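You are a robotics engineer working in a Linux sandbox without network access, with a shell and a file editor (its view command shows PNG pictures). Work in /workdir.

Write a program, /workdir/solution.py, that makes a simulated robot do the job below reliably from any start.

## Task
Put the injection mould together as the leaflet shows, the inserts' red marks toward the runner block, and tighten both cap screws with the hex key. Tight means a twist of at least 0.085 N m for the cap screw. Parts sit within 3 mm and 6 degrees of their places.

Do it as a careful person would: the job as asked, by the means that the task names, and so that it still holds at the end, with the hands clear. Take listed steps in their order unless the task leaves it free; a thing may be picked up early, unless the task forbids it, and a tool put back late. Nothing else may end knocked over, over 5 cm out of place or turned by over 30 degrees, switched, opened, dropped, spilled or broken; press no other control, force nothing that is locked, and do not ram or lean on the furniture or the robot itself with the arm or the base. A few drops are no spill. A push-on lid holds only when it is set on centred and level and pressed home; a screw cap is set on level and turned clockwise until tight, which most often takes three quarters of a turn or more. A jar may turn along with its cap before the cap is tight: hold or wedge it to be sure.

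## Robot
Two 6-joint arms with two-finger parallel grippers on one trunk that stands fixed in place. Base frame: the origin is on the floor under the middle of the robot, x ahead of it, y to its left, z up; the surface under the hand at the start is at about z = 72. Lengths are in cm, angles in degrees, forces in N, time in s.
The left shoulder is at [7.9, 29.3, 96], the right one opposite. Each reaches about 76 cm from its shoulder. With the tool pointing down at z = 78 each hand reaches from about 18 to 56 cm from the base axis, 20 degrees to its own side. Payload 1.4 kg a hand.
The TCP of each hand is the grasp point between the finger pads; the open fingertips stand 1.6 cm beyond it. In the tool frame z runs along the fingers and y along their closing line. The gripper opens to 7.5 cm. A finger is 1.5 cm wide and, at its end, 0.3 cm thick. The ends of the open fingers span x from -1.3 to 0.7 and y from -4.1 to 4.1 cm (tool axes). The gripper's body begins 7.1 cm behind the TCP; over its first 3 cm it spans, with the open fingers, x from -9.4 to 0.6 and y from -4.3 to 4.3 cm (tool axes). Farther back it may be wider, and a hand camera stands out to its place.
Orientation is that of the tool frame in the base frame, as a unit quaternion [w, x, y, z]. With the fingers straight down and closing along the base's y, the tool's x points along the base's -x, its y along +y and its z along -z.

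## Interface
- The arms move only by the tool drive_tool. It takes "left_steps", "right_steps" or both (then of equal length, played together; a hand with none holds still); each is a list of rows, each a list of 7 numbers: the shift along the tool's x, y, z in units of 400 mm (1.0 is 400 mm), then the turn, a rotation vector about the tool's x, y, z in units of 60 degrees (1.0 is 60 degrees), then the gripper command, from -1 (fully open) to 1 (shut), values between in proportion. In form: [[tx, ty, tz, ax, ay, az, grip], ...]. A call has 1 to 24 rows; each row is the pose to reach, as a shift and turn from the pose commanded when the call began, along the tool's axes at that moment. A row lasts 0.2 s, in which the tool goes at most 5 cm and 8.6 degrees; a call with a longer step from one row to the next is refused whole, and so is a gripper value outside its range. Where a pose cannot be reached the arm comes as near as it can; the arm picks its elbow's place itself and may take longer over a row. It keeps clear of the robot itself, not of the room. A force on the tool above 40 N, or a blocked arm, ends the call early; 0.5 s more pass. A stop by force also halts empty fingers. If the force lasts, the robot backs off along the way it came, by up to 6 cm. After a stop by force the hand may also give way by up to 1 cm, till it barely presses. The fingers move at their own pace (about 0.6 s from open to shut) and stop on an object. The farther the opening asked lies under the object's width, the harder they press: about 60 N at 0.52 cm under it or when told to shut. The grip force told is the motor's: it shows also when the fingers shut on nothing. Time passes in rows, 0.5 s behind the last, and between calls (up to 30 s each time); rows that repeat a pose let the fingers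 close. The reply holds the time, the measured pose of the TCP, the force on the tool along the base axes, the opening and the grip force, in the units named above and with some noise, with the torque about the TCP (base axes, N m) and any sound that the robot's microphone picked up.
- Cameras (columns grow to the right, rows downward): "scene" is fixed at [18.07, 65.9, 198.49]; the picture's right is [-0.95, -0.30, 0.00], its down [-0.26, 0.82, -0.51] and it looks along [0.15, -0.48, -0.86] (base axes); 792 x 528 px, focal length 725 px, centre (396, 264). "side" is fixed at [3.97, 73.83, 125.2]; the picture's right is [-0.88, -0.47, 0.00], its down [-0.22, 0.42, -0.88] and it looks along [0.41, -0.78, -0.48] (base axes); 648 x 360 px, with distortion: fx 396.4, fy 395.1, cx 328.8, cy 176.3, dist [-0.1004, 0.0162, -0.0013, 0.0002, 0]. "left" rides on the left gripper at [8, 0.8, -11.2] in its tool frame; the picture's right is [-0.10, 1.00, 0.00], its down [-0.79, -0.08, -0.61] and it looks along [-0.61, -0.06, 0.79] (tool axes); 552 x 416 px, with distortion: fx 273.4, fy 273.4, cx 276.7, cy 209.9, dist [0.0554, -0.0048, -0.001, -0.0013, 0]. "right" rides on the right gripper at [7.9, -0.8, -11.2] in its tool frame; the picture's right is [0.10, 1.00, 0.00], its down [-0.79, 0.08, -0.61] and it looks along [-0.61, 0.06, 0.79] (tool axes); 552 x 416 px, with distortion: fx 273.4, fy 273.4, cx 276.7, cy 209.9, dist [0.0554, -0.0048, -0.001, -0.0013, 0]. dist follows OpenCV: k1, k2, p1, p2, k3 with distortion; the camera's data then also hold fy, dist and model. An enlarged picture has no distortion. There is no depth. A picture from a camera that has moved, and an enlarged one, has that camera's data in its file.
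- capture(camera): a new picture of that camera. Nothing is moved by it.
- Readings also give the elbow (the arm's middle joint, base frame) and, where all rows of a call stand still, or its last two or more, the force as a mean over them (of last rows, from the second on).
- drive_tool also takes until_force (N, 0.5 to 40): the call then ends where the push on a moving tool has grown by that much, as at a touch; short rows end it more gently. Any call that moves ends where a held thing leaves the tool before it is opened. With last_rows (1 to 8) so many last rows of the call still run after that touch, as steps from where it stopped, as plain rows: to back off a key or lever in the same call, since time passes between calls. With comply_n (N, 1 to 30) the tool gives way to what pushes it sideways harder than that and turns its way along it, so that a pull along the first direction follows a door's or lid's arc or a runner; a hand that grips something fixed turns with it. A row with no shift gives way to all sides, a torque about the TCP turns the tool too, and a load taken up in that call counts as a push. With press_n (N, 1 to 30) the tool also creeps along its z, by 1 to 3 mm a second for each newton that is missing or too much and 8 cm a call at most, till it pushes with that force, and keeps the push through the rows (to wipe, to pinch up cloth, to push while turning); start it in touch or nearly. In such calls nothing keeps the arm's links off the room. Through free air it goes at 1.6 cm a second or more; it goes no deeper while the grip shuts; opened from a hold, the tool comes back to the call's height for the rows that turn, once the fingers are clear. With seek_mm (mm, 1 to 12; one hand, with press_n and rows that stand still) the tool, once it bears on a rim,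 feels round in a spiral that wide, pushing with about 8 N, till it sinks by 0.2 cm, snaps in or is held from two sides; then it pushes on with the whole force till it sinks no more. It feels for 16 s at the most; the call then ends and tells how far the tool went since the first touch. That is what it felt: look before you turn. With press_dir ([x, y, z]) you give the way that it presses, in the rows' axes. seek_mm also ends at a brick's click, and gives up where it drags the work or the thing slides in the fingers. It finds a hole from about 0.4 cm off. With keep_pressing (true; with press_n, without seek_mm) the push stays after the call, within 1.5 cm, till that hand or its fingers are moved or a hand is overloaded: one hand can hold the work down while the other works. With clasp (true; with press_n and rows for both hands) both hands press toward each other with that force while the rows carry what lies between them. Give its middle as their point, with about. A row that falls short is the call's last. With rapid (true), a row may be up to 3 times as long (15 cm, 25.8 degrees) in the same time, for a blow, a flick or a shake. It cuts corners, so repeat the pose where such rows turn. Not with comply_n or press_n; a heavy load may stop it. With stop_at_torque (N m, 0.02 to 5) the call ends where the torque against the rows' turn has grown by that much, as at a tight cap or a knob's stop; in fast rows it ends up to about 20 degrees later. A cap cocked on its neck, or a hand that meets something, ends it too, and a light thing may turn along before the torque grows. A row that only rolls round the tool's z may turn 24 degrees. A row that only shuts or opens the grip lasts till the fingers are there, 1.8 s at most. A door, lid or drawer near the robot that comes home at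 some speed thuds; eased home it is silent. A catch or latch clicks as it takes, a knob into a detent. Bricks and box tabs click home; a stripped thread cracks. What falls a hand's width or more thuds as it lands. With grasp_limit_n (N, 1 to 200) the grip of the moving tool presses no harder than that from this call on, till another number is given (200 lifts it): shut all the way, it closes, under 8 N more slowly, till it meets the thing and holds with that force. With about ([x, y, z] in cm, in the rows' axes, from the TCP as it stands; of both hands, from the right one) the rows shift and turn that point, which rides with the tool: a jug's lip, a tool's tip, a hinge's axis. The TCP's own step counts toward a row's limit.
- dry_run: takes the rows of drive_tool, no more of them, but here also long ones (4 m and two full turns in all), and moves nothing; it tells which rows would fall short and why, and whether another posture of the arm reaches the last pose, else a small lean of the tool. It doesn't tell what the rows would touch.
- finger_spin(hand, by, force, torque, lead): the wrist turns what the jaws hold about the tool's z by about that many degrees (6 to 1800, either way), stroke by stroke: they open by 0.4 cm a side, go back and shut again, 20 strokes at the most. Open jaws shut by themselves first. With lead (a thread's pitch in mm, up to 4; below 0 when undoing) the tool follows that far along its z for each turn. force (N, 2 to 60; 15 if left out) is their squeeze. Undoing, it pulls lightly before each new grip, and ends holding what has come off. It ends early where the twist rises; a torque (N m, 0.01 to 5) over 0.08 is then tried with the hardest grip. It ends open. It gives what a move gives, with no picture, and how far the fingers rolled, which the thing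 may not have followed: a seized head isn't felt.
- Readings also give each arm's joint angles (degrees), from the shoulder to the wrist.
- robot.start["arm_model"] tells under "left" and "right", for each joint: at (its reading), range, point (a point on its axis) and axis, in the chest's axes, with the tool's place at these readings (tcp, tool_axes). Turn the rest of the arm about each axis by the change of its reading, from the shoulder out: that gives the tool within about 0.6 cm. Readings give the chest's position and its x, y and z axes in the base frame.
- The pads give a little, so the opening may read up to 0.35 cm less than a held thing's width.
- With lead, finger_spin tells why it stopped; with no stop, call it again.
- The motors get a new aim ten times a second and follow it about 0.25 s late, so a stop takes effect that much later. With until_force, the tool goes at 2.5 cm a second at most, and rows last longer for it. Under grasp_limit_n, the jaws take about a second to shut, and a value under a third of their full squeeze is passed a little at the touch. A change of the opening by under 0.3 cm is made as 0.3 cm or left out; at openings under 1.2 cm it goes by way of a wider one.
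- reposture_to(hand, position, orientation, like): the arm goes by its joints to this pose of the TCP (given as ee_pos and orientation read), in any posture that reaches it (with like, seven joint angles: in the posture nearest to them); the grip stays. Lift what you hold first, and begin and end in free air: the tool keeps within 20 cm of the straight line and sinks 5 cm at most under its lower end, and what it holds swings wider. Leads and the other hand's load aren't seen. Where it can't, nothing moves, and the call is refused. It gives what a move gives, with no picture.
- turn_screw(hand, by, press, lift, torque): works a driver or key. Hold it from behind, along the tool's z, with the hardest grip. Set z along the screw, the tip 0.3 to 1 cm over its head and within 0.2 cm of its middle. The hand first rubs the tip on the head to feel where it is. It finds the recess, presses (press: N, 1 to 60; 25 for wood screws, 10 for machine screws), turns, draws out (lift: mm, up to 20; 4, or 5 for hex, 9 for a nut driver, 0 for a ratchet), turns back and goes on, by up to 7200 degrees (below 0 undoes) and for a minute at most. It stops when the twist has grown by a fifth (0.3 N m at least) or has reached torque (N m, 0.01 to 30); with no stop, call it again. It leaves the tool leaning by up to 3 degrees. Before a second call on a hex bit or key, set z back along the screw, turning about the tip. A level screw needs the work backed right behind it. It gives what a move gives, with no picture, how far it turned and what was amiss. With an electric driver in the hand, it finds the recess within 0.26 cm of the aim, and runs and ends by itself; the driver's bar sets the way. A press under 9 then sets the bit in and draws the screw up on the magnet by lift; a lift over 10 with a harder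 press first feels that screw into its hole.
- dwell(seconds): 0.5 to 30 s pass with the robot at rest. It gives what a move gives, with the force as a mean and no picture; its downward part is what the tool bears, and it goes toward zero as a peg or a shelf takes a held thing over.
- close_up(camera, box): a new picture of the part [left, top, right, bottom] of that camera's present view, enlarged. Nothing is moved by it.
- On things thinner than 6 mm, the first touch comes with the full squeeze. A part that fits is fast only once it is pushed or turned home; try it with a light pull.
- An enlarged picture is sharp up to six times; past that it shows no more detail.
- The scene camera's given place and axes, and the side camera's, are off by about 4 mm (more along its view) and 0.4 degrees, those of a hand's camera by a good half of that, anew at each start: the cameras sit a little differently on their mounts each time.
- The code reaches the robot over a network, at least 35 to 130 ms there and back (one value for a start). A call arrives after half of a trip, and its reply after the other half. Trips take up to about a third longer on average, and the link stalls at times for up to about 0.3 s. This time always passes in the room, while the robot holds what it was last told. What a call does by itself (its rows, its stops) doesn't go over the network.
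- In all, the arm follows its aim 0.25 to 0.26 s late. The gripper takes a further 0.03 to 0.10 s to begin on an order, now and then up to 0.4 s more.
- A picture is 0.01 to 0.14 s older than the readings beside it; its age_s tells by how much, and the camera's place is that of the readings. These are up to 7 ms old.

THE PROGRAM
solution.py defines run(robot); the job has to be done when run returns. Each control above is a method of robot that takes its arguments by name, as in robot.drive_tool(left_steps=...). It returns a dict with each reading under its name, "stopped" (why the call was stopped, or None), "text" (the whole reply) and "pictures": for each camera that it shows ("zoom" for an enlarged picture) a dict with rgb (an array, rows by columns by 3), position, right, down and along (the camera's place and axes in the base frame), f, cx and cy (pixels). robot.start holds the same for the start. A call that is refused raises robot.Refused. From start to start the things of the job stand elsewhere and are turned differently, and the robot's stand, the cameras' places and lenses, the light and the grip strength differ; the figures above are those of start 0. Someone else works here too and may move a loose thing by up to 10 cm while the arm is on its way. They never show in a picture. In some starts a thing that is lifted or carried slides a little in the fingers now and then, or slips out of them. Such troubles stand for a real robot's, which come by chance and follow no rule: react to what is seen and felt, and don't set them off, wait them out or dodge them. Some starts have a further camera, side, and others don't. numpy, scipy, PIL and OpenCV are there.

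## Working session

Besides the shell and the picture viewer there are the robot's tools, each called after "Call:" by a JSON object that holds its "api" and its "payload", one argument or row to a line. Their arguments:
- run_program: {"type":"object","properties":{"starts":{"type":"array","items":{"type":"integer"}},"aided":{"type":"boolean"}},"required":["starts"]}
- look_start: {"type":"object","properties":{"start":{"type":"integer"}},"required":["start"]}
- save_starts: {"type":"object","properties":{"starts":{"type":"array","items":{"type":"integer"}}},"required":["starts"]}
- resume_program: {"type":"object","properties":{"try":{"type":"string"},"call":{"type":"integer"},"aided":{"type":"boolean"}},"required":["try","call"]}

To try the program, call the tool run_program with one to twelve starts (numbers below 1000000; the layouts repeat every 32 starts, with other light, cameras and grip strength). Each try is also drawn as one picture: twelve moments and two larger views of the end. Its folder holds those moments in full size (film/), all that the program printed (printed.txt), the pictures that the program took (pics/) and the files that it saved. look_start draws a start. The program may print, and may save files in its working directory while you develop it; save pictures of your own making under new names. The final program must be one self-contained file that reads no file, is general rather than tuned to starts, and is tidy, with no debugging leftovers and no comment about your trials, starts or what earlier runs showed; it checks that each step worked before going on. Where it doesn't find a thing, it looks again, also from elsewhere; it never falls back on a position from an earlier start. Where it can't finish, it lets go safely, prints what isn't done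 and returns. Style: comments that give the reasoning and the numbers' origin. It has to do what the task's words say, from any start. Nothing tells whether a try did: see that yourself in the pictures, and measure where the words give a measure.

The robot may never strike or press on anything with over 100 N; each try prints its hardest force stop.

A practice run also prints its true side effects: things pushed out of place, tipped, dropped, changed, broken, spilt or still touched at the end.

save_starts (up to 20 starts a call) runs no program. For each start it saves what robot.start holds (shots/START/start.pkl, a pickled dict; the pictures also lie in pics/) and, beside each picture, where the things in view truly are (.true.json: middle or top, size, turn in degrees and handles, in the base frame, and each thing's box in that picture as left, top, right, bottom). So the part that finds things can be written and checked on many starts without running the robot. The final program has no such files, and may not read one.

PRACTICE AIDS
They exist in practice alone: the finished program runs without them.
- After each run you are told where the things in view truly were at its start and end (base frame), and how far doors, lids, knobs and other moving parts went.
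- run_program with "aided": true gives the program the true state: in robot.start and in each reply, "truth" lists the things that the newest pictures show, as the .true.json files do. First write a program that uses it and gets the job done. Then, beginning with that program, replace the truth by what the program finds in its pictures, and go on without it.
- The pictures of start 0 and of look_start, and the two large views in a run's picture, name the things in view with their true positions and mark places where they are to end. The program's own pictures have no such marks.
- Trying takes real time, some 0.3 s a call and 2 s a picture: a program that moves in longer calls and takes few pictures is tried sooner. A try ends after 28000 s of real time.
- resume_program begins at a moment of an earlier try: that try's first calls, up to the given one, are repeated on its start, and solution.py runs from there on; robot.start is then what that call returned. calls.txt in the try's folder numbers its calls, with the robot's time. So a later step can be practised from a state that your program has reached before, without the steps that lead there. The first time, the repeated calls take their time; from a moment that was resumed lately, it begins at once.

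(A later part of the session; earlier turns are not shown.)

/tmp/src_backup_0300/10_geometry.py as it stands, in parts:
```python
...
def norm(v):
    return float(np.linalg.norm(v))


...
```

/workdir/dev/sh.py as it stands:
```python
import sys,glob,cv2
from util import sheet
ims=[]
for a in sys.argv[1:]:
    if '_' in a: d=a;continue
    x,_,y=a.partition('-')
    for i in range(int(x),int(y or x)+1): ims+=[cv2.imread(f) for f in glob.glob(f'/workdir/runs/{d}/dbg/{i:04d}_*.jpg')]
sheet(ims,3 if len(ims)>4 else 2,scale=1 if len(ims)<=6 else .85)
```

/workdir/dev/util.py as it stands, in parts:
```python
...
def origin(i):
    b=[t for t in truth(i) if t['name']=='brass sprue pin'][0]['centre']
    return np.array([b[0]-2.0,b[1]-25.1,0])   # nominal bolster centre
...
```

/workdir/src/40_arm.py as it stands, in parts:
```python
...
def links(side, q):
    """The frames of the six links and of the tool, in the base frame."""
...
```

View /tmp/a.png

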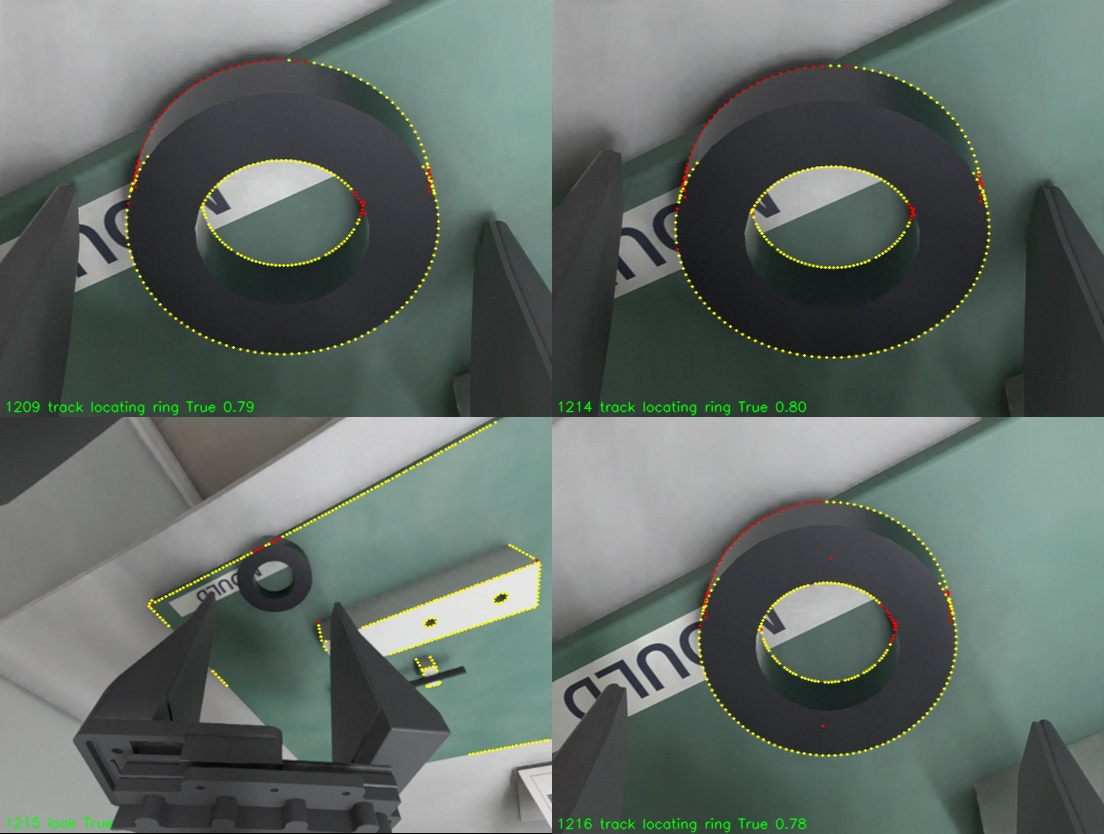

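```bash
cd /workdir && awk '$2>2154 && $2<2163' runs/039_start23/calls.txt; grep -n -B30 "core pin doesn't go in" runs/039_start15/log.txt | grep -E "^[0-9]*-(<|PLAN)" | cut -c1-150;  awk '/=== STEP 5/{f=1} /doesn.t go in/{exit} f' runs/039_start15/log.txt | grep -E "^(<|PLAN)" | cut -c1-220; grep -B2 "pin isn't where" runs/039_start15/log.txt | cut -c1-150;  awk '/=== STEP 7/{f=1} /=== STEP 8/{exit} f' runs/039_start15/log.txt | grep -E "^(PLAN|PRINT)" | cut -c1-220
```

```text
1576 2154.5 s drive_tool
1577 2154.7 s close_up
1578 2155.7 s drive_tool
1579 2155.8 s close_up
1580 2157.1 s drive_tool
1581 2157.2 s close_up
1582 2158.6 s drive_tool
1583 2159.4 s drive_tool
1584 2161.4 s drive_tool
1585 2161.5 s capture
1586 2161.8 s close_up
1998-< line_up [ 0.89 -4.26  4.37] [-0.11  0.59] 15.1 [2.1, -0.1, 0.2] t 700.1
2000-< try_rim [ 0.82 -4.33  4.23] [-0.15  0.86] 15.0 [-3.6, -0.8, 9.2] t 707.3
2010-< line_up [ 0.87 -4.3   4.37] [-0.27  0.68] 15.1 [0.9, 0.7, -0.6] t 709.8
2012-< try_rim [ 0.82 -4.37  4.26] [-0.29  0.86] 15.0 [-3.3, 0.1, 10.3] t 717.1
2022-< line_up [ 0.9  -4.34  4.37] [-0.47  0.63] 15.2 [3.1, 0.9, -0.7] t 719.6
2024-< try_rim [ 0.8  -4.25  4.25] [-0.5   0.88] 15.3 [-1.5, -0.7, 9.9] t 726.9
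PLAN core pin [-3.19 43.55  0.4 ] [('left', 0, 0, (2.6, 2.6), array([-11.,  19.,   0.]), ''), ('right', 0, 0, (2.6, 2.6), array([ 0.85, -4.3 ,  2.6 ]), '')]
PLAN core pin [-16.09  32.88   0.98] [('right', 0, 16, (2.6, 2.6), array([ 0.85, -4.3 ,  2.6 ]), '')]
PLAN core pin [20.15 26.12  0.4 ] [('left', 5, 45, (2.6, 2.6), array([-11.,  19.,   0.]), ''), ('right', 0, 0, (2.6, 2.6), array([ 0.85, -4.3 ,  2.6 ]), '')]
PLAN core pin [19.79 23.94  0.4 ] [('left', 5, 45, (2.0, 2.6), array([-11.,  19.,   0.]), ''), ('right', 0, 0, (2.6, 2.6), array([ 0.85, -4.3 ,  2.6 ]), '')]
< line_up [ 1.17 -4.22  4.39] [-0.    0.69] 15.0 [-1.6, -0.4, -0.7] t 653.6
< try_rim [ 1.07 -4.21  4.24] [-0.07  0.93] 15.1 [1.4, 0.1, 11.5] t 660.9
< line_up [ 0.89 -4.31  4.42] [-0.05  0.61] 15.0 [0.5, -0.1, -0.7] t 668.4
< try_rim [ 0.84 -4.29  4.27] [-0.1   0.82] 15.1 [-1.6, -0.4, 10.4] t 675.7
< line_up [ 0.85 -4.31  4.36] [-0.1   0.75] 15.0 [-1.6, -0.4, 10.4] t 675.7
< try_rim [ 0.83 -4.3   4.36] [-0.11  0.87] 15.0 [-2.1, -0.4, 9.6] t 682.9
< line_up [ 0.91 -4.35  4.37] [-0.3   0.51] 15.1 [0.0, -0.5, -0.4] t 687.9
< try_rim [ 0.85 -4.3   4.26] [-0.31  0.71] 15.1 [-2.3, -1.6, 12.3] t 695.2
< line_up [ 0.89 -4.26  4.37] [-0.11  0.59] 15.1 [2.1, -0.1, 0.2] t 700.1
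< try_rim [ 0.82 -4.33  4.23] [-0.15  0.86] 15.0 [-3.6, -0.8, 9.2] t 707.3
< line_up [ 0.87 -4.3   4.37] [-0.27  0.68] 15.1 [0.9, 0.7, -0.6] t 709.8
< try_rim [ 0.82 -4.37  4.26] [-0.29  0.86] 15.0 [-3.3, 0.1, 10.3] t 717.1
< line_up [ 0.9  -4.34  4.37] [-0.47  0.63] 15.2 [3.1, 0.9, -0.7] t 719.6
< try_rim [ 0.8  -4.25  4.25] [-0.5   0.88] 15.3 [-1.5, -0.7, 9.9] t 726.9
    follow 5 [ 0.62  6.26 -7.65  5.96 -4.36 -7.32] err [-0.11  0.7  -1.08  0.74  0.26  0.02] tip [-0.01 -0.04 -0.23]
  track #1464 core pin False 0.23/167 [0. 0. 0. 0. 0. 0.]
PRINT the core pin isn't where it was
--
    follow 4 [ 0.    2.5  -0.39 -2.09  0.42  0.34] err [ 0.02 -0.16 -0.2  -0.21 -0.42 -0.04] tip [ 0.18 -0.2   0.31]
  track #1486 core pin False 0.78/126 [0. 0. 0. 0. 0. 0.]
PRINT the core pin isn't where it was
PLAN core pin [20.15 26.12  0.4 ] [('left', 5, 45, (2.6, 2.6), array([-11.,  19.,   0.]), ''), ('right', 3, 15, (2.6, 2.6), array([-0.85, -4.3 ,  2.6 ]), '')]
PLAN core pin [19.79 23.94  0.4 ] [('left', 5, 45, (2.0, 2.6), array([-11.,  19.,   0.]), ''), ('right', 3, 15, (2.6, 2.6), array([-0.85, -4.3 ,  2.6 ]), '')]
PRINT the core pin isn't where it was
PLAN core pin [19.96 26.05  0.4 ] [('left', 5, 45, (1.5, 2.6), array([-11.,  19.,   0.]), ''), ('right', 3, 15, (2.6, 2.6), array([-0.85, -4.3 ,  2.6 ]), '')]
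PLAN core pin [19.79 23.94  0.4 ] [('left', 5, 45, (1.5, 2.6), array([-11.,  19.,   0.]), ''), ('right', 3, 15, (2.6, 2.6), array([-0.85, -4.3 ,  2.6 ]), '')]
PRINT the core pin isn't where it was
PLAN core pin [20.18 26.04  0.4 ] [('left', 5, 45, (2.6, 2.6), array([-11.,  19.,   0.]), ''), ('right', 3, 15, (2.6, 2.6), array([-0.85, -4.3 ,  2.6 ]), '')]
PLAN core pin [19.79 23.94  0.4 ] [('left', 5, 45, (1.5, 2.6), array([-11.,  19.,   0.]), ''), ('right', 3, 15, (2.6, 2.6), array([-0.85, -4.3 ,  2.6 ]), '')]
PLAN core pin [-11.2   19.12   1.3 ] [('right', 3, 15, (2.6, 2.6), array([-0.85, -4.3 ,  2.6 ]), '')]
PLAN core pin [19.79 23.94  0.4 ] [('left', 5, 45, (2.6, 2.6), array([-5., 18.,  0.]), ''), ('right', 3, 15, (2.6, 2.6), array([-0.85, -4.3 ,  2.6 ]), '')]
```

```bash
cd /workdir && awk '/=== STEP 5/{f=1} /doesn.t go in/{exit} f' runs/039_start15/log.txt | grep -E "track|^[<>]" | cut -c1-120 | head -32;
```

```text
> take core pin
  track #1370 core pin True 0.81/144 [ 0.04  0.05 -0.06 -0.04 -2.14 -0.09]
  track #1371 core pin True 0.86/157 [-0.    0.02 -0.08 -0.04 -1.64 -0.06]
  track #1372 core pin True 0.83/162 [ 0.1  -0.02 -0.1   0.11 -1.74 -0.03]
  track #1373 core pin True 0.86/63 [ 0.11  0.02  0.    0.98 -1.01  0.01]
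> seat
  track #1375 core pin True 0.76/46 [ 0.1  -0.01  0.    0.1  -0.95  0.01]
> line_up
  track #1376 core pin True 0.59/49 [ 0.08 -0.03  0.01 -0.09 -0.54  0.02]
  track #1377 core pin True 0.67/48 [ 0.09  0.02  0.01  0.43 -0.63 -0.  ]
  track #1378 core pin True 0.65/48 [ 0.07  0.02  0.01  0.43 -0.2  -0.  ]
< line_up [ 1.17 -4.22  4.39] [-0.    0.69] 15.0 [-1.6, -0.4, -0.7] t 653.6
> try_rim
< try_rim [ 1.07 -4.21  4.24] [-0.07  0.93] 15.1 [1.4, 0.1, 11.5] t 660.9
  track #1379 core pin True 0.71/48 [ 0.08  0.01  0.01  0.36 -0.53  0.  ]
> line_up
  track #1380 core pin True 0.71/48 [ 0.1   0.01  0.01  0.36 -0.78  0.  ]
  track #1381 core pin True 0.73/44 [ 0.1   0.01  0.01  0.4  -1.    0.  ]
  track #1382 core pin True 0.73/45 [ 0.11 -0.02  0.    0.   -1.07  0.01]
  track #1383 core pin True 0.73/44 [ 0.11 -0.    0.01  0.22 -1.12  0.01]
  track #1384 core pin True 0.71/45 [ 0.11 -0.    0.01  0.32 -1.15  0.01]
  track #1385 core pin True 0.76/45 [ 0.11  0.    0.01  0.34 -1.09  0.01]
< line_up [ 0.89 -4.31  4.42] [-0.05  0.61] 15.0 [0.5, -0.1, -0.7] t 668.4
> try_rim
< try_rim [ 0.84 -4.29  4.27] [-0.1   0.82] 15.1 [-1.6, -0.4, 10.4] t 675.7
  track #1386 core pin True 0.73/45 [ 0.11  0.    0.01  0.34 -1.13  0.  ]
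> line_up
< line_up [ 0.85 -4.31  4.36] [-0.1   0.75] 15.0 [-1.6, -0.4, 10.4] t 675.7
> try_rim
< try_rim [ 0.83 -4.3   4.36] [-0.11  0.87] 15.0 [-2.1, -0.4, 9.6] t 682.9
  track #1387 core pin True 0.73/44 [ 0.12 -0.02  0.01 -0.06 -1.27  0.01]
> line_up
```

```bash
cd /workdir && ./p dev/sh.py 039_start15 1372-1373 1378-1379 1464 1486
```

```text
(no output)
```

View /tmp/a.png

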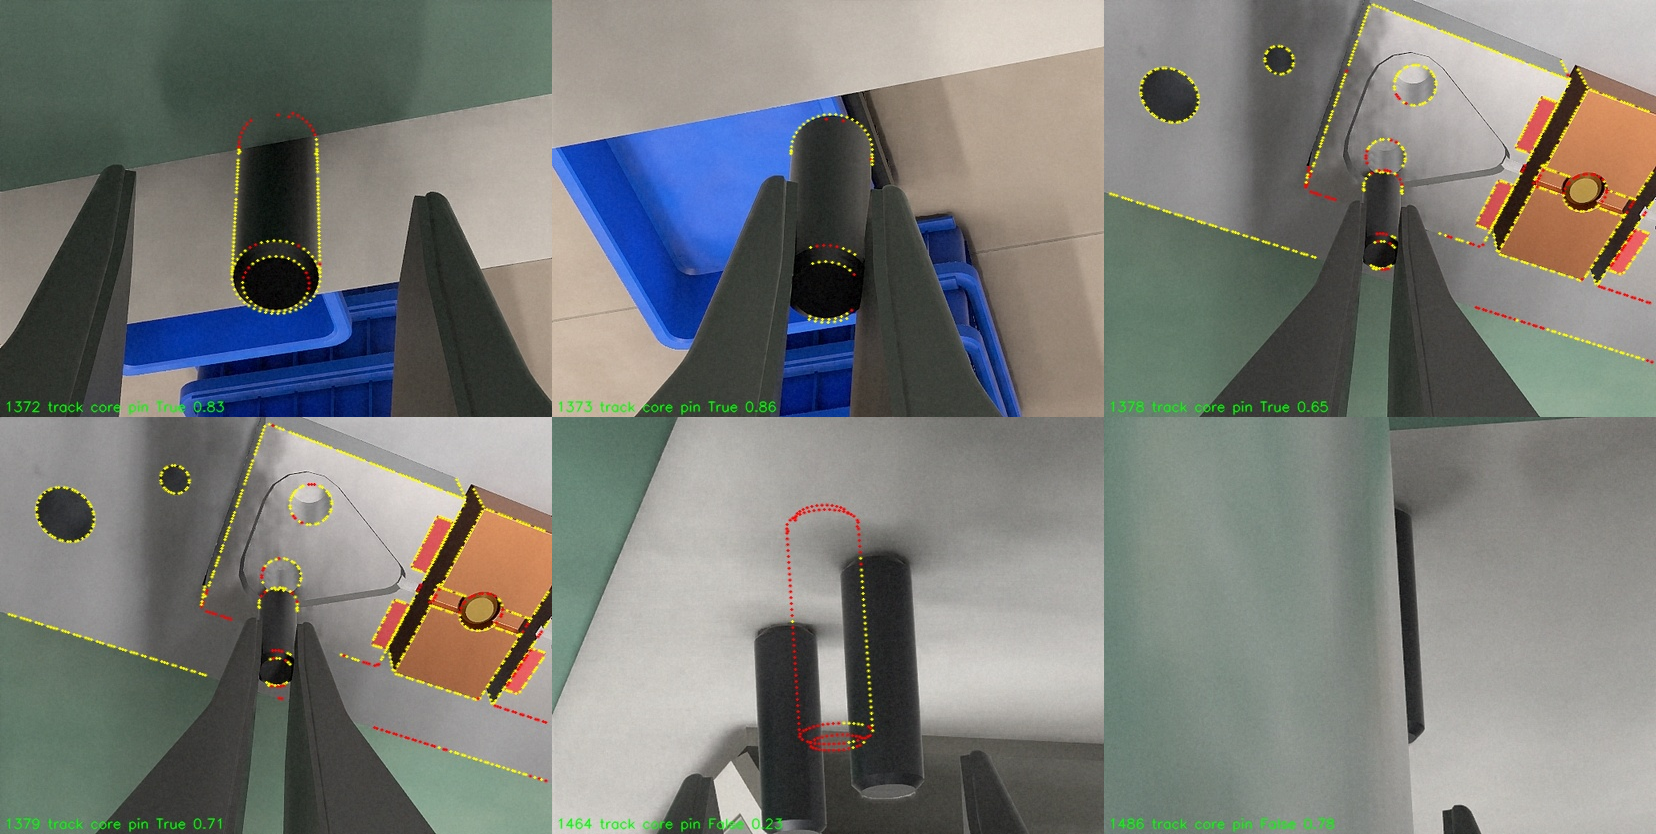

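```bash
cd /workdir && grep -h "^PART" runs/039_start{3,7}/log.txt | grep -v "pillar\|brass\|bush" | cut -c1-110; grep -h "^PART core" runs/039_start15/log.txt | cut -c1-110; grep -n "certainty cavity" runs/039_start3/log.txt | awk '$4>0.55' | cut -c1-100; grep -n "certainty runner" runs/039_start7/log.txt | cut -c1-100 | awk '$5>0.55'
```

```text
PART runner block [13.07  8.59  1.2 ] [-0.03 -0.01  0.  ] 0 0 0
PART cavity insert [-9.31 50.1   0.4 ] [ 0.09 -0.2   0.  ] 0 0 0
PART cavity insert [-10.51   6.79   1.2 ] [-0.01 -0.01  0.  ] 180 0 -90
PART core pin [-5.19 40.61  1.2 ] [ 0.01  0.01 -0.1 ] 0 0 0
PART core pin [18.69 38.02 -0.4 ] [-0.01  0.02 -0.  ] 90 90 0
PART core pin [11.13 15.06  1.2 ] [ 0.03  0.06 -0.1 ] 0 0 0
PART core pin [13.76 31.26  1.2 ] [ 0.06  0.16 -0.1 ] 0 0 0
PART mould plate [ 10.47 -27.01   0.7 ] [-0.03 -0.01  0.  ] 0 0 0
PART cap screw [  7.49 -39.95   0.43] [ 21.19 -24.65   0.03] 85 85 0
PART cap screw [-13.81 -15.25   0.4 ] [-0.11  0.05  0.  ] 85 85 0
PART locating ring [-12.21 -40.96   0.57] [-0.01 -0.06  0.07] 1 0 0
PART runner block [-11.22  18.04   1.2 ] [-1.52 -0.26  0.  ] 180 0 0
PART cavity insert [ 9.18 10.77  1.2 ] [-0.02 -0.03  0.  ] 0 0 0
PART cavity insert [-1.83 16.53  1.2 ] [-1.03 -0.47  0.  ] 0 0 5
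PART core pin [11.31 46.01  0.4 ] [ 0.01  0.01 -0.1 ] 0 0 0
PART core pin [-12.27  30.64   1.2 ] [ 0.13 -0.06 -0.1 ] 0 0 0
PART core pin [16.65 37.7   1.2 ] [-0.05 -0.   -0.1 ] 0 0 0
PART core pin [-13.7   30.08   1.2 ] [-1.3  -0.62 -0.1 ] 0 0 0
PART mould plate [ 10.59 -37.74   0.7 ] [ 0.09 -0.14  0.  ] 0 0 0
PART cap screw [-21.3   -3.68  -0.4 ] [-26.2   14.82  -0.8 ] 85 85 0
PART cap screw [  4.9  -18.47   0.4 ] [0.   0.03 0.  ] 85 85 0
PART locating ring [-11.99 -32.01   0.55] [ 0.11 -0.01  0.05] 0 0 0
PART core pin [-3.19 43.55  0.4 ] [ 0.01  0.05 -0.1 ] 0 0 0
PART core pin [-16.09  32.88   0.98] [0.21 0.08 0.48] 16 16 0
PART core pin [20.15 26.12  0.4 ] [ 0.05  0.12 -0.1 ] 0 0 0
PART core pin [19.79 23.94  0.4 ] [ 0.09  0.14 -0.1 ] 0 0 0
34:    certainty cavity insert 0.00 match 0.72 [12.38  9.26  1.2 ]
39:    certainty cavity insert 0.76 match 0.76 [12.38  9.26  1.2 ]
65:    certainty cavity insert 0.00 match 0.57 [22.09 -9.14  1.29]
87:    certainty cavity insert 0.00 match 0.55 [-20.32   6.68   1.29]
90:    certainty cavity insert 0.00 match 0.60 [-20.    6.3   1.3]
93:    certainty cavity insert 0.00 match 0.55 [-20.    6.3   1.3]
96:    certainty cavity insert 0.00 match 0.53 [-20.3    6.66   1.27]
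103:    certainty cavity insert 0.00 match 0.69 [-10.5   6.8   1.2]
106:    certainty cavity insert 0.00 match 0.69 [-10.5   6.8   1.2]
109:    certainty cavity insert 0.00 match 0.67 [-10.5   6.8   1.2]
112:    certainty cavity insert 0.00 match 0.95 [-10.51   6.79   1.2 ]
115:    certainty cavity insert 0.00 match 0.96 [-10.51   6.79   1.2 ]
118:    certainty cavity insert 0.95 match 0.95 [-10.51   6.79   1.2 ]
169:    certainty cavity insert 0.00 match 0.62 [-20.86  12.73   0.4 ]
181:    certainty cavity insert 0.00 match 0.60 [-20.86  12.73   0.4 ]
201:    certainty cavity insert 0.00 match 0.51 [-21.6   13.07   0.41]
204:    certainty cavity insert 0.00 match 0.53 [-21.6   11.59   1.31]
210:    certainty cavity insert 0.00 match 0.65 [-21.53  12.65   0.51]
213:    certainty cavity insert 0.00 match 0.65 [-21.53  12.64   0.53]
266:    certainty cavity insert 0.00 match 0.51 [-19.27  11.4    1.29]
302:    certainty cavity insert 0.00 match 0.59 [-20.83   9.23   1.29]
314:    certainty cavity insert 0.00 match 0.67 [-20.77  -5.38   1.3 ]
317:    certainty cavity insert 0.00 match 0.64 [-20.77  -4.86   1.29]
320:    certainty cavity insert 0.00 match 0.56 [-20.77  -4.85   1.3 ]
323:    certainty cavity insert 0.00 match 0.52 [-20.77  -5.1    1.3 ]
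326:    certainty cavity insert 0.00 match 0.72 [-20.77  -6.39   1.3 ]
330:    certainty cavity insert 0.00 match 0.54 [-20.77  -6.16   1.28]
333:    certainty cavity insert 0.00 match 0.56 [-20.76  -5.91   1.28]
336:    certainty cavity insert 0.00 match 0.68 [-20.77  -6.14   1.29]
348:    certainty cavity insert 0.00 match 0.56 [-18.37   6.85   1.3 ]
355:    certainty cavity insert 0.00 match 0.58 [-20.77  -1.36   1.28]
358:    certainty cavity insert 0.00 match 0.59 [-20.77  -1.43   1.3 ]
361:    certainty cavity insert 0.00 match 0.52 [-20.77  -1.39   1.32]
364:    certainty cavity insert 0.00 match 0.61 [-20.77  -1.41   1.3 ]
367:    certainty cavity insert 0.00 match 0.52 [-18.37   1.13   1.3 ]
373:    certainty cavity insert 0.00 match 0.52 [-18.36  -3.04   1.3 ]
382:    certainty cavity insert 0.00 match 0.52 [-18.37   3.11   1.3 ]
393:    certainty cavity insert 0.00 match 0.62 [-21.56  23.4    0.29]
396:    certainty cavity insert 0.00 match 0.62 [-21.56  23.4    0.29]
399:    certainty cavity insert 0.00 match 0.62 [-21.55  23.41   0.29]
402:    certainty cavity insert 0.00 match 0.54 [-20.79  22.56   1.3 ]
405:    certainty cavity insert 0.00 match 0.51 [-18.37   9.01   1.3 ]
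418:    certainty cavity insert 0.00 match 0.61 [22.08  1.1   1.3 ]
421:    certainty cavity insert 0.00 match 0.61 [22.09  1.12  1.3 ]
424:    certainty cavity insert 0.00 match 0.57 [22.07  1.21  1.31]
428:    certainty cavity insert 0.00 match 0.50 [21.33 -4.37  1.31]
501:    certainty cavity insert 0.00 match 0.65 [20.87 -5.97  1.31]
509:    certainty cavity insert 0.00 match 0.60 [20.87 -5.9   1.31]
512:    certainty cavity insert 0.00 match 0.62 [20.86 -5.91  1.31]
524:    certainty cavity insert 0.00 match 0.57 [20.8  -5.9   1.29]
528:    certainty cavity insert 0.00 match 0.56 [20.81 -5.85  1.29]
531:    certainty cavity insert 0.00 match 0.51 [20.8  -5.89  1.3 ]
550:    certainty cavity insert 0.00 match 0.62 [23.33 13.2   0.39]
553:    certainty cavity insert 0.00 match 0.67 [23.35 13.19  0.39]
562:    certainty cavity insert 0.00 match 0.62 [22.7  -9.02  1.3 ]
568:    certainty cavity insert 0.00 match 0.57 [22.68 -9.03  1.3 ]
572:    certainty cavity insert 0.00 match 0.62 [21.9  -8.85  1.3 ]
579:    certainty cavity insert 0.00 match 0.60 [21.88 -8.84  1.29]
583:    certainty cavity insert 0.00 match 0.58 [21.88 -8.88  1.31]
586:    certainty cavity insert 0.00 match 0.53 [21.75 -8.89  1.3 ]
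592:    certainty cavity insert 0.00 match 0.68 [22.49 -8.16  1.32]
595:    certainty cavity insert 0.00 match 0.67 [22.59 -8.15  1.28]
601:    certainty cavity insert 0.00 match 0.54 [20.85 -8.    1.32]
605:    certainty cavity insert 0.00 match 0.69 [22.58 -8.15  1.28]
609:    certainty cavity insert 0.00 match 0.51 [22.5  -7.66  1.27]
612:    certainty cavity insert 0.00 match 0.70 [22.58 -8.15  1.29]
615:    certainty cavity insert 0.00 match 0.51 [22.51 -7.67  1.28]
619:    certainty cavity insert 0.00 match 0.59 [ 22.09 -11.2    1.25]
622:    certainty cavity insert 0.00 match 0.59 [ 22.71 -11.15   1.39]
625:    certainty cavity insert 0.00 match 0.59 [ 22.71 -11.19   1.39]
628:    certainty cavity insert 0.00 match 0.65 [ 22.77 -11.16   1.31]
632:    certainty cavity insert 0.00 match 0.63 [ 23.34 -12.57   1.3 ]
640:    certainty cavity insert 0.00 match 0.62 [ 23.32 -12.57   1.32]
666:    certainty cavity insert 0.00 match 0.50 [21.42  3.33  0.61]
732:    certainty cavity insert 0.00 match 0.69 [22.1   2.42  0.37]
735:    certainty cavity insert 0.00 match 0.61 [22.08  1.48  1.3 ]
738:    certainty cavity insert 0.00 match 0.67 [22.09  2.42  0.38]
742:    certainty cavity insert 0.00 match 0.60 [22.92  1.6   1.3 ]
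745:    certainty cavity insert 0.00 match 0.65 [22.06  2.42  0.41]
748:    certainty cavity insert 0.00 match 0.67 [22.06  2.41  0.4 ]
751:    certainty cavity insert 0.00 match 0.60 [21.99  1.48  1.32]
784:    certainty cavity insert 0.00 match 0.51 [22.02  7.82  0.4 ]
795:    certainty cavity insert 0.00 match 0.62 [23.13  2.56  0.4 ]
798:    certainty cavity insert 0.00 match 0.63 [23.13  2.57  0.42]
801:    certainty cavity insert 0.00 match 0.60 [23.13  2.56  0.39]
804:    certainty cavity insert 0.00 match 0.60 [23.12  2.62  0.4 ]
830:    certainty cavity insert 0.00 match 0.52 [21.63 -3.69  1.34]
836:    certainty cavity insert 0.00 match 0.54 [22.35 -2.14  1.33]
840:    certainty cavity insert 0.00 match 0.53 [22.34 -2.17  1.32]
848:    certainty cavity insert 0.00 match 0.63 [23.08 -0.8   1.29]
851:    certainty cavity insert 0.00 match 0.60 [23.09 -0.79  1.29]
856:    certainty cavity insert 0.00 match 0.62 [23.1  -0.8   1.29]
859:    certainty cavity insert 0.35 match 0.65 [21.83 -3.22  1.4 ]
885:    certainty cavity insert 0.00 match 0.59 [ 22.06 -11.53   1.33]
889:    certainty cavity insert 0.00 match 0.67 [ 21.89 -12.43   1.29]
892:    certainty cavity insert 0.00 match 0.65 [ 22.03 -11.53   1.34]
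895:    certainty cavity insert 0.00 match 0.65 [ 22.14 -12.47   1.3 ]
898:    certainty cavity insert 0.00 match 0.63 [ 21.91 -12.44   1.3 ]
901:    certainty cavity insert 0.00 match 0.52 [ 21.16 -12.41   1.29]
912:    certainty cavity insert 0.00 match 0.77 [ 22.02 -11.48   1.32]
915:    certainty cavity insert 0.00 match 0.73 [ 22.08 -11.45   1.24]
918:    certainty cavity insert 0.00 match 0.69 [ 22.1  -11.51   1.25]
921:    certainty cavity insert 0.00 match 0.71 [ 22.08 -11.55   1.24]
927:    certainty cavity insert 0.00 match 0.72 [ 22.14 -12.34   1.3 ]
930:    certainty cavity insert 0.00 match 0.75 [ 21.91 -12.33   1.29]
933:    certainty cavity insert 0.00 match 0.71 [ 21.91 -12.39   1.29]
939:    certainty cavity insert 0.00 match 0.65 [22.63 -9.21  1.31]
942:    certainty cavity insert 0.00 match 0.61 [22.35 -8.58  1.27]
945:    certainty cavity insert 0.00 match 0.63 [22.34 -8.58  1.27]
948:    certainty cavity insert 0.00 match 0.59 [22.33 -8.55  1.28]
951:    certainty cavity insert 0.00 match 0.60 [22.33 -8.55  1.28]
1002:    certainty cavity insert 0.00 match 0.68 [ 18.9  -12.38   1.34]
1012:    certainty cavity insert 0.00 match 0.63 [ 18.24 -12.43   1.81]
1016:    certainty cavity insert 0.00 match 0.58 [ 18.34 -12.45   1.64]
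1019:    certainty cavity insert 0.00 match 0.68 [ 18.91 -12.38   1.32]
1029:    certainty cavity insert 0.00 match 0.72 [ 18.3  -12.26   1.72]
1033:    certainty cavity insert 0.00 match 0.62 [ 20.1  -12.34   1.58]
1090:    certainty cavity insert 0.00 match 0.57 [ 23.32 -18.01   1.3 ]
1094:    certainty cavity insert 0.00 match 0.59 [ 22.84 -19.4    1.29]
1110:    certainty cavity insert 0.00 match 0.55 [ 23.61 -22.91   1.3 ]
1113:    certainty cavity insert 0.00 match 0.53 [ 22.94 -22.82   1.3 ]
1116:    certainty cavity insert 0.00 match 0.50 [ 22.24 -22.72   1.3 ]
1161:    certainty cavity insert 0.00 match 0.50 [23.05 -5.42  1.23]
1188:    certainty cavity insert 0.00 match 0.58 [22.3  -6.34  1.31]
1193:    certainty cavity insert 0.00 match 0.54 [22.48 -6.54  1.28]
1196:    certainty cavity insert 0.00 match 0.57 [22.29 -6.38  1.3 ]
1203:    certainty cavity insert 0.00 match 0.61 [22.29 -6.32  1.29]
1206:    certainty cavity insert 0.00 match 0.54 [22.31 -6.29  1.3 ]
1210:    certainty cavity insert 0.00 match 0.56 [21.54 -6.24  0.41]
1244:    certainty cavity insert 0.00 match 0.65 [ 21.93 -13.41   1.28]
1247:    certainty cavity insert 0.00 match 0.63 [ 21.93 -13.4    1.28]
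1250:    certainty cavity insert 0.00 match 0.62 [ 21.92 -13.41   1.29]
1253:    certainty cavity insert 0.00 match 0.59 [ 21.94 -13.4    1.28]
1274:    certainty cavity insert 0.00 match 0.64 [ 21.95 -13.41   1.27]
1277:    certainty cavity insert 0.00 match 0.62 [ 21.94 -13.4    1.28]
1280:    certainty cavity insert 0.00 match 0.62 [ 21.94 -14.1    1.28]
1283:    certainty cavity insert 0.00 match 0.60 [ 21.94 -14.12   1.28]
1338:    certainty cavity insert 0.00 match 0.55 [ 21.94 -11.92   1.28]
1401:    certainty cavity insert 0.00 match 0.56 [21.48 -9.22  1.31]
1404:    certainty cavity insert 0.00 match 0.57 [22.85 -9.02  1.29]
1410:    certainty cavity insert 0.00 match 0.60 [22.83 -9.09  1.3 ]
1415:    certainty cavity insert 0.00 match 0.55 [22.82 -9.01  1.3 ]
1423:    certainty cavity insert 0.00 match 0.66 [22.98 -6.75  1.32]
1430:    certainty cavity insert 0.00 match 0.55 [22.5  -7.73  1.31]
1434:    certainty cavity insert 0.00 match 0.52 [22.67 -7.29  1.31]
1439:    certainty cavity insert 0.00 match 0.56 [22.5  -7.72  1.32]
1446:    certainty cavity insert 0.00 match 0.64 [ 22.69 -11.47   1.37]
1450:    certainty cavity insert 0.00 match 0.67 [ 23.31 -12.43   1.3 ]
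1453:    certainty cavity insert 0.00 match 0.66 [ 23.31 -12.43   1.3 ]
1457:    certainty cavity insert 0.00 match 0.51 [ 21.88 -12.3    1.29]
1480:    certainty cavity insert 0.00 match 0.60 [22.8  -9.13  1.23]
1484:    certainty cavity insert 0.00 match 0.52 [22.59 -9.11  1.36]
1487:    certainty cavity insert 0.00 match 0.58 [22.43 -8.45  1.26]
1490:    certainty cavity insert 0.00 match 0.58 [22.43 -8.45  1.26]
1493:    certainty cavity insert 0.00 match 0.62 [22.41 -8.47  1.27]
1496:    certainty cavity insert 0.00 match 0.60 [22.43 -8.45  1.27]
1524:    certainty cavity insert 0.00 match 0.51 [ 21.79 -12.32   1.3 ]
1544:    certainty cavity insert 0.00 match 0.53 [21.   -6.6   1.28]
1551:    certainty cavity insert 0.00 match 0.62 [22.39 -8.47  1.31]
1675:    certainty cavity insert 0.00 match 0.65 [ 23.54 -17.3    0.42]
1679:    certainty cavity insert 0.00 match 0.76 [ 23.55 -17.54   0.44]
1682:    certainty cavity insert 0.00 match 0.75 [ 23.55 -17.54   0.43]
1685:    certainty cavity insert 0.00 match 0.62 [ 23.54 -17.29   0.42]
1694:    certainty cavity insert 0.00 match 0.58 [ 18.81 -19.23   1.64]
1699:    certainty cavity insert 0.00 match 0.65 [ 20.01 -18.99   0.41]
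1705:    certainty cavity insert 0.00 match 0.54 [ 18.8  -19.23   1.65]
1708:    certainty cavity insert 0.00 match 0.57 [ 14.08 -16.15   2.08]
1711:    certainty cavity insert 0.00 match 0.61 [ 13.07 -15.69   2.  ]
1714:    certainty cavity insert 0.00 match 0.80 [ 21.94 -22.13   1.29]
1718:    certainty cavity insert 0.00 match 0.51 [ 21.31 -23.24   1.29]
1721:    certainty cavity insert 0.00 match 0.75 [ 21.99 -22.35   1.32]
1726:    certainty cavity insert 0.00 match 0.50 [ 21.55 -23.26   1.29]
1734:    certainty cavity insert 0.00 match 0.84 [ 22.96 -22.     1.29]
1737:    certainty cavity insert 0.00 match 0.53 [ 22.61 -20.84   1.29]
1740:    certainty cavity insert 0.00 match 0.59 [ 23.32 -21.77   1.32]
1743:    certainty cavity insert 0.00 match 0.51 [ 21.47 -23.24   1.29]
1746:    certainty cavity insert 0.00 match 0.83 [ 22.96 -21.99   1.3 ]
1750:    certainty cavity insert 0.00 match 0.79 [ 23.83 -21.54   1.3 ]
1758:    certainty cavity insert 0.00 match 0.62 [ 13.04 -20.22   2.08]
1763:    certainty cavity insert 0.00 match 0.55 [ 18.95 -22.66   1.86]
1766:    certainty cavity insert 0.00 match 0.57 [ 19.69 -23.48   1.27]
1772:    certainty cavity insert 0.00 match 0.57 [ 18.83 -22.58   1.96]
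1800:    certainty cavity insert 0.00 match 0.55 [20.78 -6.23  1.28]
1806:    certainty cavity insert 0.00 match 0.51 [20.78 -6.24  1.28]
1838:    certainty cavity insert 0.00 match 0.53 [21.99  3.65  0.38]
1844:    certainty cavity insert 0.00 match 0.53 [22.01  3.66  0.39]
1852:    certainty cavity insert 0.00 match 0.59 [ 22.71 -11.66   1.31]
1856:    certainty cavity insert 0.00 match 0.59 [ 22.69 -11.64   1.3 ]
1859:    certainty cavity insert 0.00 match 0.57 [ 22.71 -11.63   1.29]
1863:    certainty cavity insert 0.00 match 0.60 [ 23.49 -12.64   1.31]
1876:    certainty cavity insert 0.00 match 0.51 [22.49 -8.6   1.36]
1879:    certainty cavity insert 0.00 match 0.57 [22.51 -8.6   1.33]
1883:    certainty cavity insert 0.00 match 0.52 [22.55 -8.65  1.31]
1962:    certainty cavity insert 0.00 match 0.52 [22.64  2.71  0.4 ]
1979:    certainty cavity insert 0.00 match 0.60 [ 20.87 -12.35   1.29]
1982:    certainty cavity insert 0.00 match 0.60 [ 20.93 -12.37   1.33]
1985:    certainty cavity insert 0.00 match 0.65 [ 20.9  -12.34   1.26]
1988:    certainty cavity insert 0.00 match 0.53 [ 20.88 -12.36   1.33]
2036:    certainty cavity insert 0.00 match 0.57 [13.81  9.79  2.2 ]
2041:    certainty cavity insert 0.00 match 0.56 [13.84 11.94  2.15]
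2053:    certainty cavity insert 0.00 match 0.60 [ 23.39 -17.83   0.43]
2062:    certainty cavity insert 0.00 match 0.51 [ 19.07 -16.88   1.48]
2065:    certainty cavity insert 0.00 match 0.75 [20.78 -5.77  1.3 ]
2068:    certainty cavity insert 0.00 match 0.75 [20.77 -5.77  1.3 ]
2071:    certainty cavity insert 0.00 match 0.76 [20.78 -5.77  1.3 ]
2074:    certainty cavity insert 0.00 match 0.73 [20.77 -5.77  1.3 ]
2081:    certainty cavity insert 0.00 match 0.65 [13.99 -5.09  2.2 ]
2084:    certainty cavity insert 0.00 match 0.71 [ 23.36 -15.7    0.43]
2088:    certainty cavity insert 0.00 match 0.66 [ 23.36 -15.65   0.43]
2091:    certainty cavity insert 0.00 match 0.65 [ 23.36 -15.85   0.43]
2094:    certainty cavity insert 0.00 match 0.64 [ 23.36 -15.66   0.43]
2097:    certainty cavity insert 0.00 match 0.67 [22.12  7.04  0.4 ]
2102:    certainty cavity insert 0.00 match 0.62 [23.16  8.68  0.4 ]
2105:    certainty cavity insert 0.00 match 0.63 [22.12  7.12  0.39]
2118:    certainty cavity insert 0.00 match 0.52 [19.74 -5.67  1.27]
2130:    certainty cavity insert 0.00 match 0.62 [19.72  1.95  0.55]
2138:    certainty cavity insert 0.00 match 0.54 [13.87  1.76  2.15]
2150:    certainty cavity insert 0.88 match 0.88 [-9.27 50.12  0.32]
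2153:    certainty cavity insert 0.00 match 0.88 [-9.24 50.12  0.4 ]
2156:    certainty cavity insert 0.00 match 0.88 [-9.25 50.13  0.4 ]
2159:    certainty cavity insert 0.00 match 0.86 [-9.24 50.13  0.4 ]
2162:    certainty cavity insert 0.00 match 0.86 [-9.24 50.13  0.4 ]
2165:    certainty cavity insert 0.00 match 0.70 [-9.29 50.1   0.37]
2169:    certainty cavity insert 0.00 match 0.70 [-9.29 50.1   0.37]
894:    certainty runner block 0.73 match 0.73 [-11.2   18.03   1.04]
897:    certainty runner block 0.83 match 0.83 [-11.19  18.04   1.11]
900:    certainty runner block 0.60 match 0.60 [-11.08  17.97   1.02]
```

```bash
cd /workdir && grep -n "look #" runs/039_start7/log.txt | head -32 | cut -c1-110; grep -n "certainty" runs/039_start7/log.txt | awk '$5>0.75' | cut -c1-90 | head -24
```

```text
8:  look #1 right t=13.1 ok=True 554/597 [ 0.17 -0.38  0.04 -0.2  -0.17  0.41]
11:  look #2 left t=22.9 ok=False 126/601 [ 0.  0. -0.  0.  0.  0.]
13:  look #3 left t=26.3 ok=False 90/465 [-0.  0.  0.  0.  0.  0.]
15:  look #4 left t=29.9 ok=False 127/590 [ 0.  0. -0.  0.  0.  0.]
17:  look #5 left t=33.1 ok=False 129/590 [-0.  0.  0.  0.  0.  0.]
20:  look #6 left t=36.0 ok=False 190/575 [0. 0. 0. 0. 0. 0.]
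218:  look #171 right t=55.0 ok=True 72/72 [ 0.25  0.43  0.01 -0.42  0.07  0.09]
254:  look #202 right t=62.1 ok=True 537/575 [-0.02  0.07  0.04 -0.07 -0.41  0.05]
388:  look #309 right t=74.3 ok=True 102/121 [ 0.11  0.16  0.04 -0.14  0.55  0.16]
397:  look #315 right t=81.5 ok=True 257/266 [-0.04 -0.13 -0.06 -0.25 -0.01  0.01]
413:  look #328 right t=87.8 ok=True 265/268 [ 0.14 -0.01  0.08 -0.16 -0.13  0.01]
526:  look #435 right t=97.7 ok=True 112/116 [0.02 0.13 0.04 0.11 0.13 0.02]
574:  look #473 right t=105.8 ok=True 358/378 [ 0.11 -0.04  0.    0.3  -0.15  0.07]
712:  look #587 left t=124.1 ok=False 36/160 [ 0. -0. -0.  0.  0.  0.]
731:  look #605 left t=129.2 ok=False 138/591 [ 0.  0. -0.  0.  0.  0.]
890:  look #740 left t=139.8 ok=False 120/439 [ 0.  0. -0.  0.  0.  0.]
1064:  look #869 left t=150.7 ok=False 102/492 [ 0.  0. -0.  0.  0.  0.]
1198:  look #970 right t=166.5 ok=True 546/580 [-0.07 -0.16 -0.12 -0.13  0.14 -0.14]
1242:  look #1003 right t=172.1 ok=True 115/115 [0.06 0.07 0.09 0.02 0.1  0.03]
1253:  look #1012 left t=183.5 ok=True 215/241 [ 0.02 -0.29  0.12 -1.78  0.73  5.48]
1306:  look #1058 left t=191.7 ok=True 249/254 [-0.18 -0.2   0.26  0.68 -0.35  0.09]
1313:  look #1062 right t=199.5 ok=True 534/562 [-0.19  0.03 -0.07 -0.1  -0.37  0.  ]
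1327:  look #1071 right t=202.8 ok=True 479/514 [ 0.07 -0.14 -0.02  0.04  0.36  0.1 ]
1330:  look #1072 left t=214.3 ok=True 293/303 [ 0.1   0.03 -0.13 -0.07  0.37  0.01]
1339:  look #1078 right t=226.6 ok=True 99/99 [ 0.07  0.06  0.07  0.02 -0.02  0.06]
1342:  look #1079 left t=235.6 ok=True 465/524 [-0.08 -0.01 -0.07 -0.6  -0.25  0.03]
1345:  look #1080 right t=243.0 ok=True 362/373 [ 0.01  0.08 -0.01 -0.13 -0.18 -0.02]
1347:  look #1081 right t=246.0 ok=True 71/72 [ 0.06  0.18  0.07 -0.08  0.17 -0.1 ]
1350:  look #1082 left t=252.7 ok=True 166/197 [-0.31 -0.04 -0.19  0.08 -0.14 -0.07]
1352:  look #1083 left t=256.6 ok=True 390/430 [ 0.28  0.06  0.03 -0.05  0.11  0.13]
1355:  look #1084 right t=263.9 ok=True 283/290 [-0.07 -0.16  0.02  0.05 -0.27  0.13]
1357:  look #1085 right t=267.8 ok=True 439/477 [-0.07 -0.08 -0.1   0.03  0.13 -0.04]
258:    certainty locating ring 0.92 match 0.92 [-12.01 -31.99   0.58]
391:    certainty mould plate 0.93 match 0.93 [ 10.6  -37.73   0.75]
394:    certainty mould plate 0.93 match 0.93 [ 10.6  -37.73   0.75]
416:    certainty cap screw 0.80 match 0.84 [  4.9  -18.47   0.4 ]
618:    certainty cap screw 0.83 match 0.83 [-21.3   -3.68  -0.39]
739:    certainty cavity insert 0.80 match 0.80 [-1.8  16.52  1.13]
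897:    certainty runner block 0.83 match 0.83 [-11.19  18.04   1.11]
1186:    certainty core pin 0.99 match 0.99 [-13.7   30.08   1.2 ]
1273:    certainty core pin 0.85 match 0.85 [17.45 37.7   0.41]
1309:    certainty core pin 0.95 match 0.95 [-12.27  30.64   1.2 ]
1316:    certainty cavity insert 0.96 match 0.96 [ 9.23 10.81  1.14]
1334:    certainty core pin 0.89 match 0.89 [11.31 46.01  0.4 ]
1398:    certainty core pin 0.81 match 0.81 [16.65 37.7   1.3 ]
1400:    certainty core pin 0.92 match 0.92 [16.66 37.71  1.3 ]
1419:    certainty mould plate 0.94 match 0.94 [ 10.6  -37.74   0.74]
1421:    certainty mould plate 0.83 match 0.83 [ 10.5  -37.7    0.74]
1423:    certainty mould plate 0.94 match 0.94 [ 10.6  -37.74   0.74]
1425:    certainty mould plate 0.83 match 0.83 [ 10.5  -37.7    0.74]
```

```bash
cd /workdir && n=$(grep -n -m1 "left arm is caught" runs/039_start26/log.txt | cut -d: -f1); head -$n runs/039_start26/log.txt | grep PLAN | tail -2 | cut -c1-250; ./p - <<'E'
import pickle,sys
sys.path.insert(0,'dev')
from lib import *
O=origin(26)+[0,0,72.8]
M=pickle.load(open(f'runs/039_start26/moves.pkl','rb'))
for k,(name,held,q,path,q1,_,ff) in enumerate(M):
    if held and np.abs(q1-path[-1]).max()>3.2:
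        print(k,name,held,'from',q,'to',path[-1],'err',q1-path[-1]);F=links(1,path[-1]);print('tcp',F[-1][:3,3],F[-1][:3,3]-O,'cam',at(F[-1],(8,0,-11.2)),'body',at(F[-1],(-9.4,0,-7)),'wrist',F[3][:3,3]);break
M=pickle.load(open(f'runs/039_start21/moves.pkl','rb'));O=origin(21)+[0,0,72.8]
for k,(name,held,q,path,q1,_,ff) in enumerate(M):
    if name=='left' and norm(links(1,q1)[-1][:3,3]-links(1,path[-1])[-1][:3,3])>1.3:
        print(k,name,held,len(path),'from',q,'to',path[-1],'err',q1-path[-1]);F=links(1,path[-1]);print('tcp',F[-1][:3,3],F[-1][:3,3]-O,'cam',at(F[-1],(8,0,-11.2)),'body',at(F[-1],(-9.4,0,-7)),'wrist',F[3][:3,3]);
E
grep -B3 -m1 "no free way" runs/039_start27/log.txt | cut -c1-200;  grep -B3 -m1 "left arm is caught" runs/039_start21/log.txt | cut -c1-200
```

```text
PLAN guide pillar [ 9.5  25.49  3.2 ] [('left', 0, 0, (3.0, 3.0), array([1.6, 9. , 0.6]), '')]
PLAN guide pillar [ 9.5  25.49  3.2 ] [('left', 3, 15, (3.0, 3.0), array([-11.,   4.,   0.]), ''), ('right', 0, 0, (3.0, 3.0), array([-1.6, -9. ,  0.6]), '')]
760 left guide pillar from [-16.    57.49  55.6   55.21  -0.4   -2.2 ] to [-50.42  43.18  82.46  42.16  -0.12   2.48] err [-0.25 -0.87 -1.26 -3.36  0.13  0.52]
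tcp [34.02 -4.25 81.43] [-10.48   5.25   8.63] cam [27.29  3.39 90.69] body [39.25 -9.92 90.26] wrist [ 33.7   -3.51 105.85]
163 left core pin 34 from [  1.21  48.16  83.96  44.08  10.01 -90.5 ] to [-30.19  72.22  29.36  71.39 -14.45 108.04] err [ 0.11  0.77  1.13  0.32  0.06 -0.14]
tcp [50.66 -5.48 82.9 ] [ 1.16  4.02 10.1 ] cam [49.14 -9.88 95.85] body [52.92  5.25 87.06] wrist [ 51.24   3.67 105.02]
166 left core pin 2 from [-29.75  75.4   24.49  72.69 -14.79 107.5 ] to [-29.93  73.97  28.82  70.09 -14.93 107.68] err [ 0.04 -0.87 -1.01 -0.88 -0.07  0.22]
tcp [50.97 -5.51 81.66] [1.47 3.99 8.86] cam [49.45 -9.81 94.65] body [53.26  5.24 85.73] wrist [ 51.58   3.76 103.71]
240 left None 29 from [ 24.92  -5.49 115.01  65.6    0.11  -0.7 ] to [-21.85  65.55  37.74  37.78   1.96   8.1 ] err [ 0.04 -1.61  0.28 -0.67  0.24  0.2 ]
tcp [64.43  6.51 85.7 ] [14.93 16.01 12.9 ] cam [51.64 10.01 89.4 ] body [67.44  6.47 97.02] wrist [ 53.57  10.92 107.14]
253 left None 23 from [ 25.08  -4.19 115.01  64.59  -0.02   0.1 ] to [-18.7   65.57  37.7   37.28   0.31   5.21] err [ 0.11 -1.35  0.51 -1.08 -0.    0.39]
tcp [65.71  9.46 85.79] [16.21 18.96 12.99] cam [52.89 12.96 89.37] body [68.6   9.34 97.14] wrist [ 54.55  13.56 107.13]
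277 left None 22 from [ 25.11  -5.8  115.5   65.2    0.01  -0.5 ] to [ 4.23 56.47 56.15 31.18 13.06 23.44] err [ 0.19 -1.18  0.45 -1.58 -0.26 -0.24]
tcp [65.53 36.46 84.96] [16.03 45.96 12.16] cam [54.04 29.96 88.84] body [67.81 38.69 96.23] wrist [ 54.8   33.61 106.7 ]
PLAN core pin [16.85 45.33  0.4 ] [('left', 0, 0, (2.6, 2.6), array([-10.,  32.,   0.]), ''), ('right', 3, 15, (2.6, 2.6), array([-0.85,  4.3 ,  2.6 ]), '')]
> take core pin
    follow 9 [-26.86 -23.42  -5.53  37.88   0.02   2.59] err [-0.11 -1.03  0.68 -0.17 -0.51  0.5 ] tip [-0.31 -0.11  0.09]
PRINT no free way for the left arm
  look  left t=713.8 ok=False 99/500 [-0.01 -0.03 -0.02  0.    0.01 -0.  ]
  track #1286 core pin True 1.00/27 [ 0.07 -0.    0.    0.02 -0.45  0.  ]
    follow 2 [-0.18 -1.42  4.33 -2.6  -0.14  0.18] err [ 0.04 -0.87 -1.01 -0.88 -0.07  0.22] tip [ 0.84 -0.49  1.38]
PRINT the left arm is caught on something
```

```bash
cd /workdir && n=$(grep -n -m1 "left arm is caught" runs/039_start26/log.txt | cut -d: -f1); sed -n "$((n+1)),$((n+14))p" runs/039_start26/log.txt | cut -c1-150; grep "^PART" runs/039_start26/log.txt | grep -v "core\|pillar\|brass\|bush" | cut -c1-60; ./p dev/sh.py 039_start26 3564-3567
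```

```text
> recover guide pillar
    follow 5 [ 0.05 -2.39 -4.17  6.56 -0.02 -0.04] err [ 0.01 -0.26  0.42 -0.35  0.   -0.05] tip [-0.01  0.03  0.02]
> put_aside
> lay_down
    follow 9 [ 17.6  -13.16  33.42 -14.3   -0.39  -2.77] err [-0.19 -0.21  0.12 -0.22  0.08 -0.03] tip [-0.   -0.11  0.08]
  look #3565 left t=3556.9 ok=True 499/557 [-0.17  0.16  0.06  0.13 -0.52  0.07]
  track #3566 guide pillar True 0.81/159 [-0.03  0.02  0.01  0.23  0.45 -0.02]
    follow 6 [-0.26  4.43  1.93 -5.59  0.35  0.45] err [-0.16  0.13  0.41 -0.4   0.04  0.15] tip [-0.19  0.01 -0.22]
  look #3567 left t=3559.5 ok=True 329/373 [-0.03  0.09  0.05 -0.1  -0.13 -0.15]
    follow 5 [ 0.04 -4.64 -2.37  7.   -0.01 -0.04] err [-0.03 -0.14  0.05 -0.23  0.01  0.04] tip [ 0.07 -0.07  0.07]
  look #3568 left t=3565.3 ok=True 454/485 [ 0.01 -0.03  0.    0.12  0.08  0.05]
  track #3569 guide pillar True 0.58/245 [-0.13 -0.02 -0.01  0.03  0.29 -0.01]
PRINT the guide pillar didn't stay as it was laid
    follow 5 [ 0.04 -3.81 -3.43  7.24 -0.01 -0.04] err [-0.04 -0.11  0.13 -0.33  0.01  0.04] tip [ 0.05 -0.06  0.02]
PART runner block [-9.02 47.47  0.4 ] [-0.02 -0.13  0.  ] 0 
PART cavity insert [-2.31 49.99  0.4 ] [-0.01 -0.11  0.  ] 0
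PART cavity insert [-16.68  25.46   1.07] [ 0.22 -0.04  0.07
PART mould plate [ 14.48 -34.9    0.74] [-0.02 -0.    0.04] 
PART cap screw [  5.34 -41.07   0.41] [17.54 -4.47  0.01] 85
PART cap screw [-12.12 -36.64   0.4 ] [ 0.08 -0.04  0.  ] 85
```

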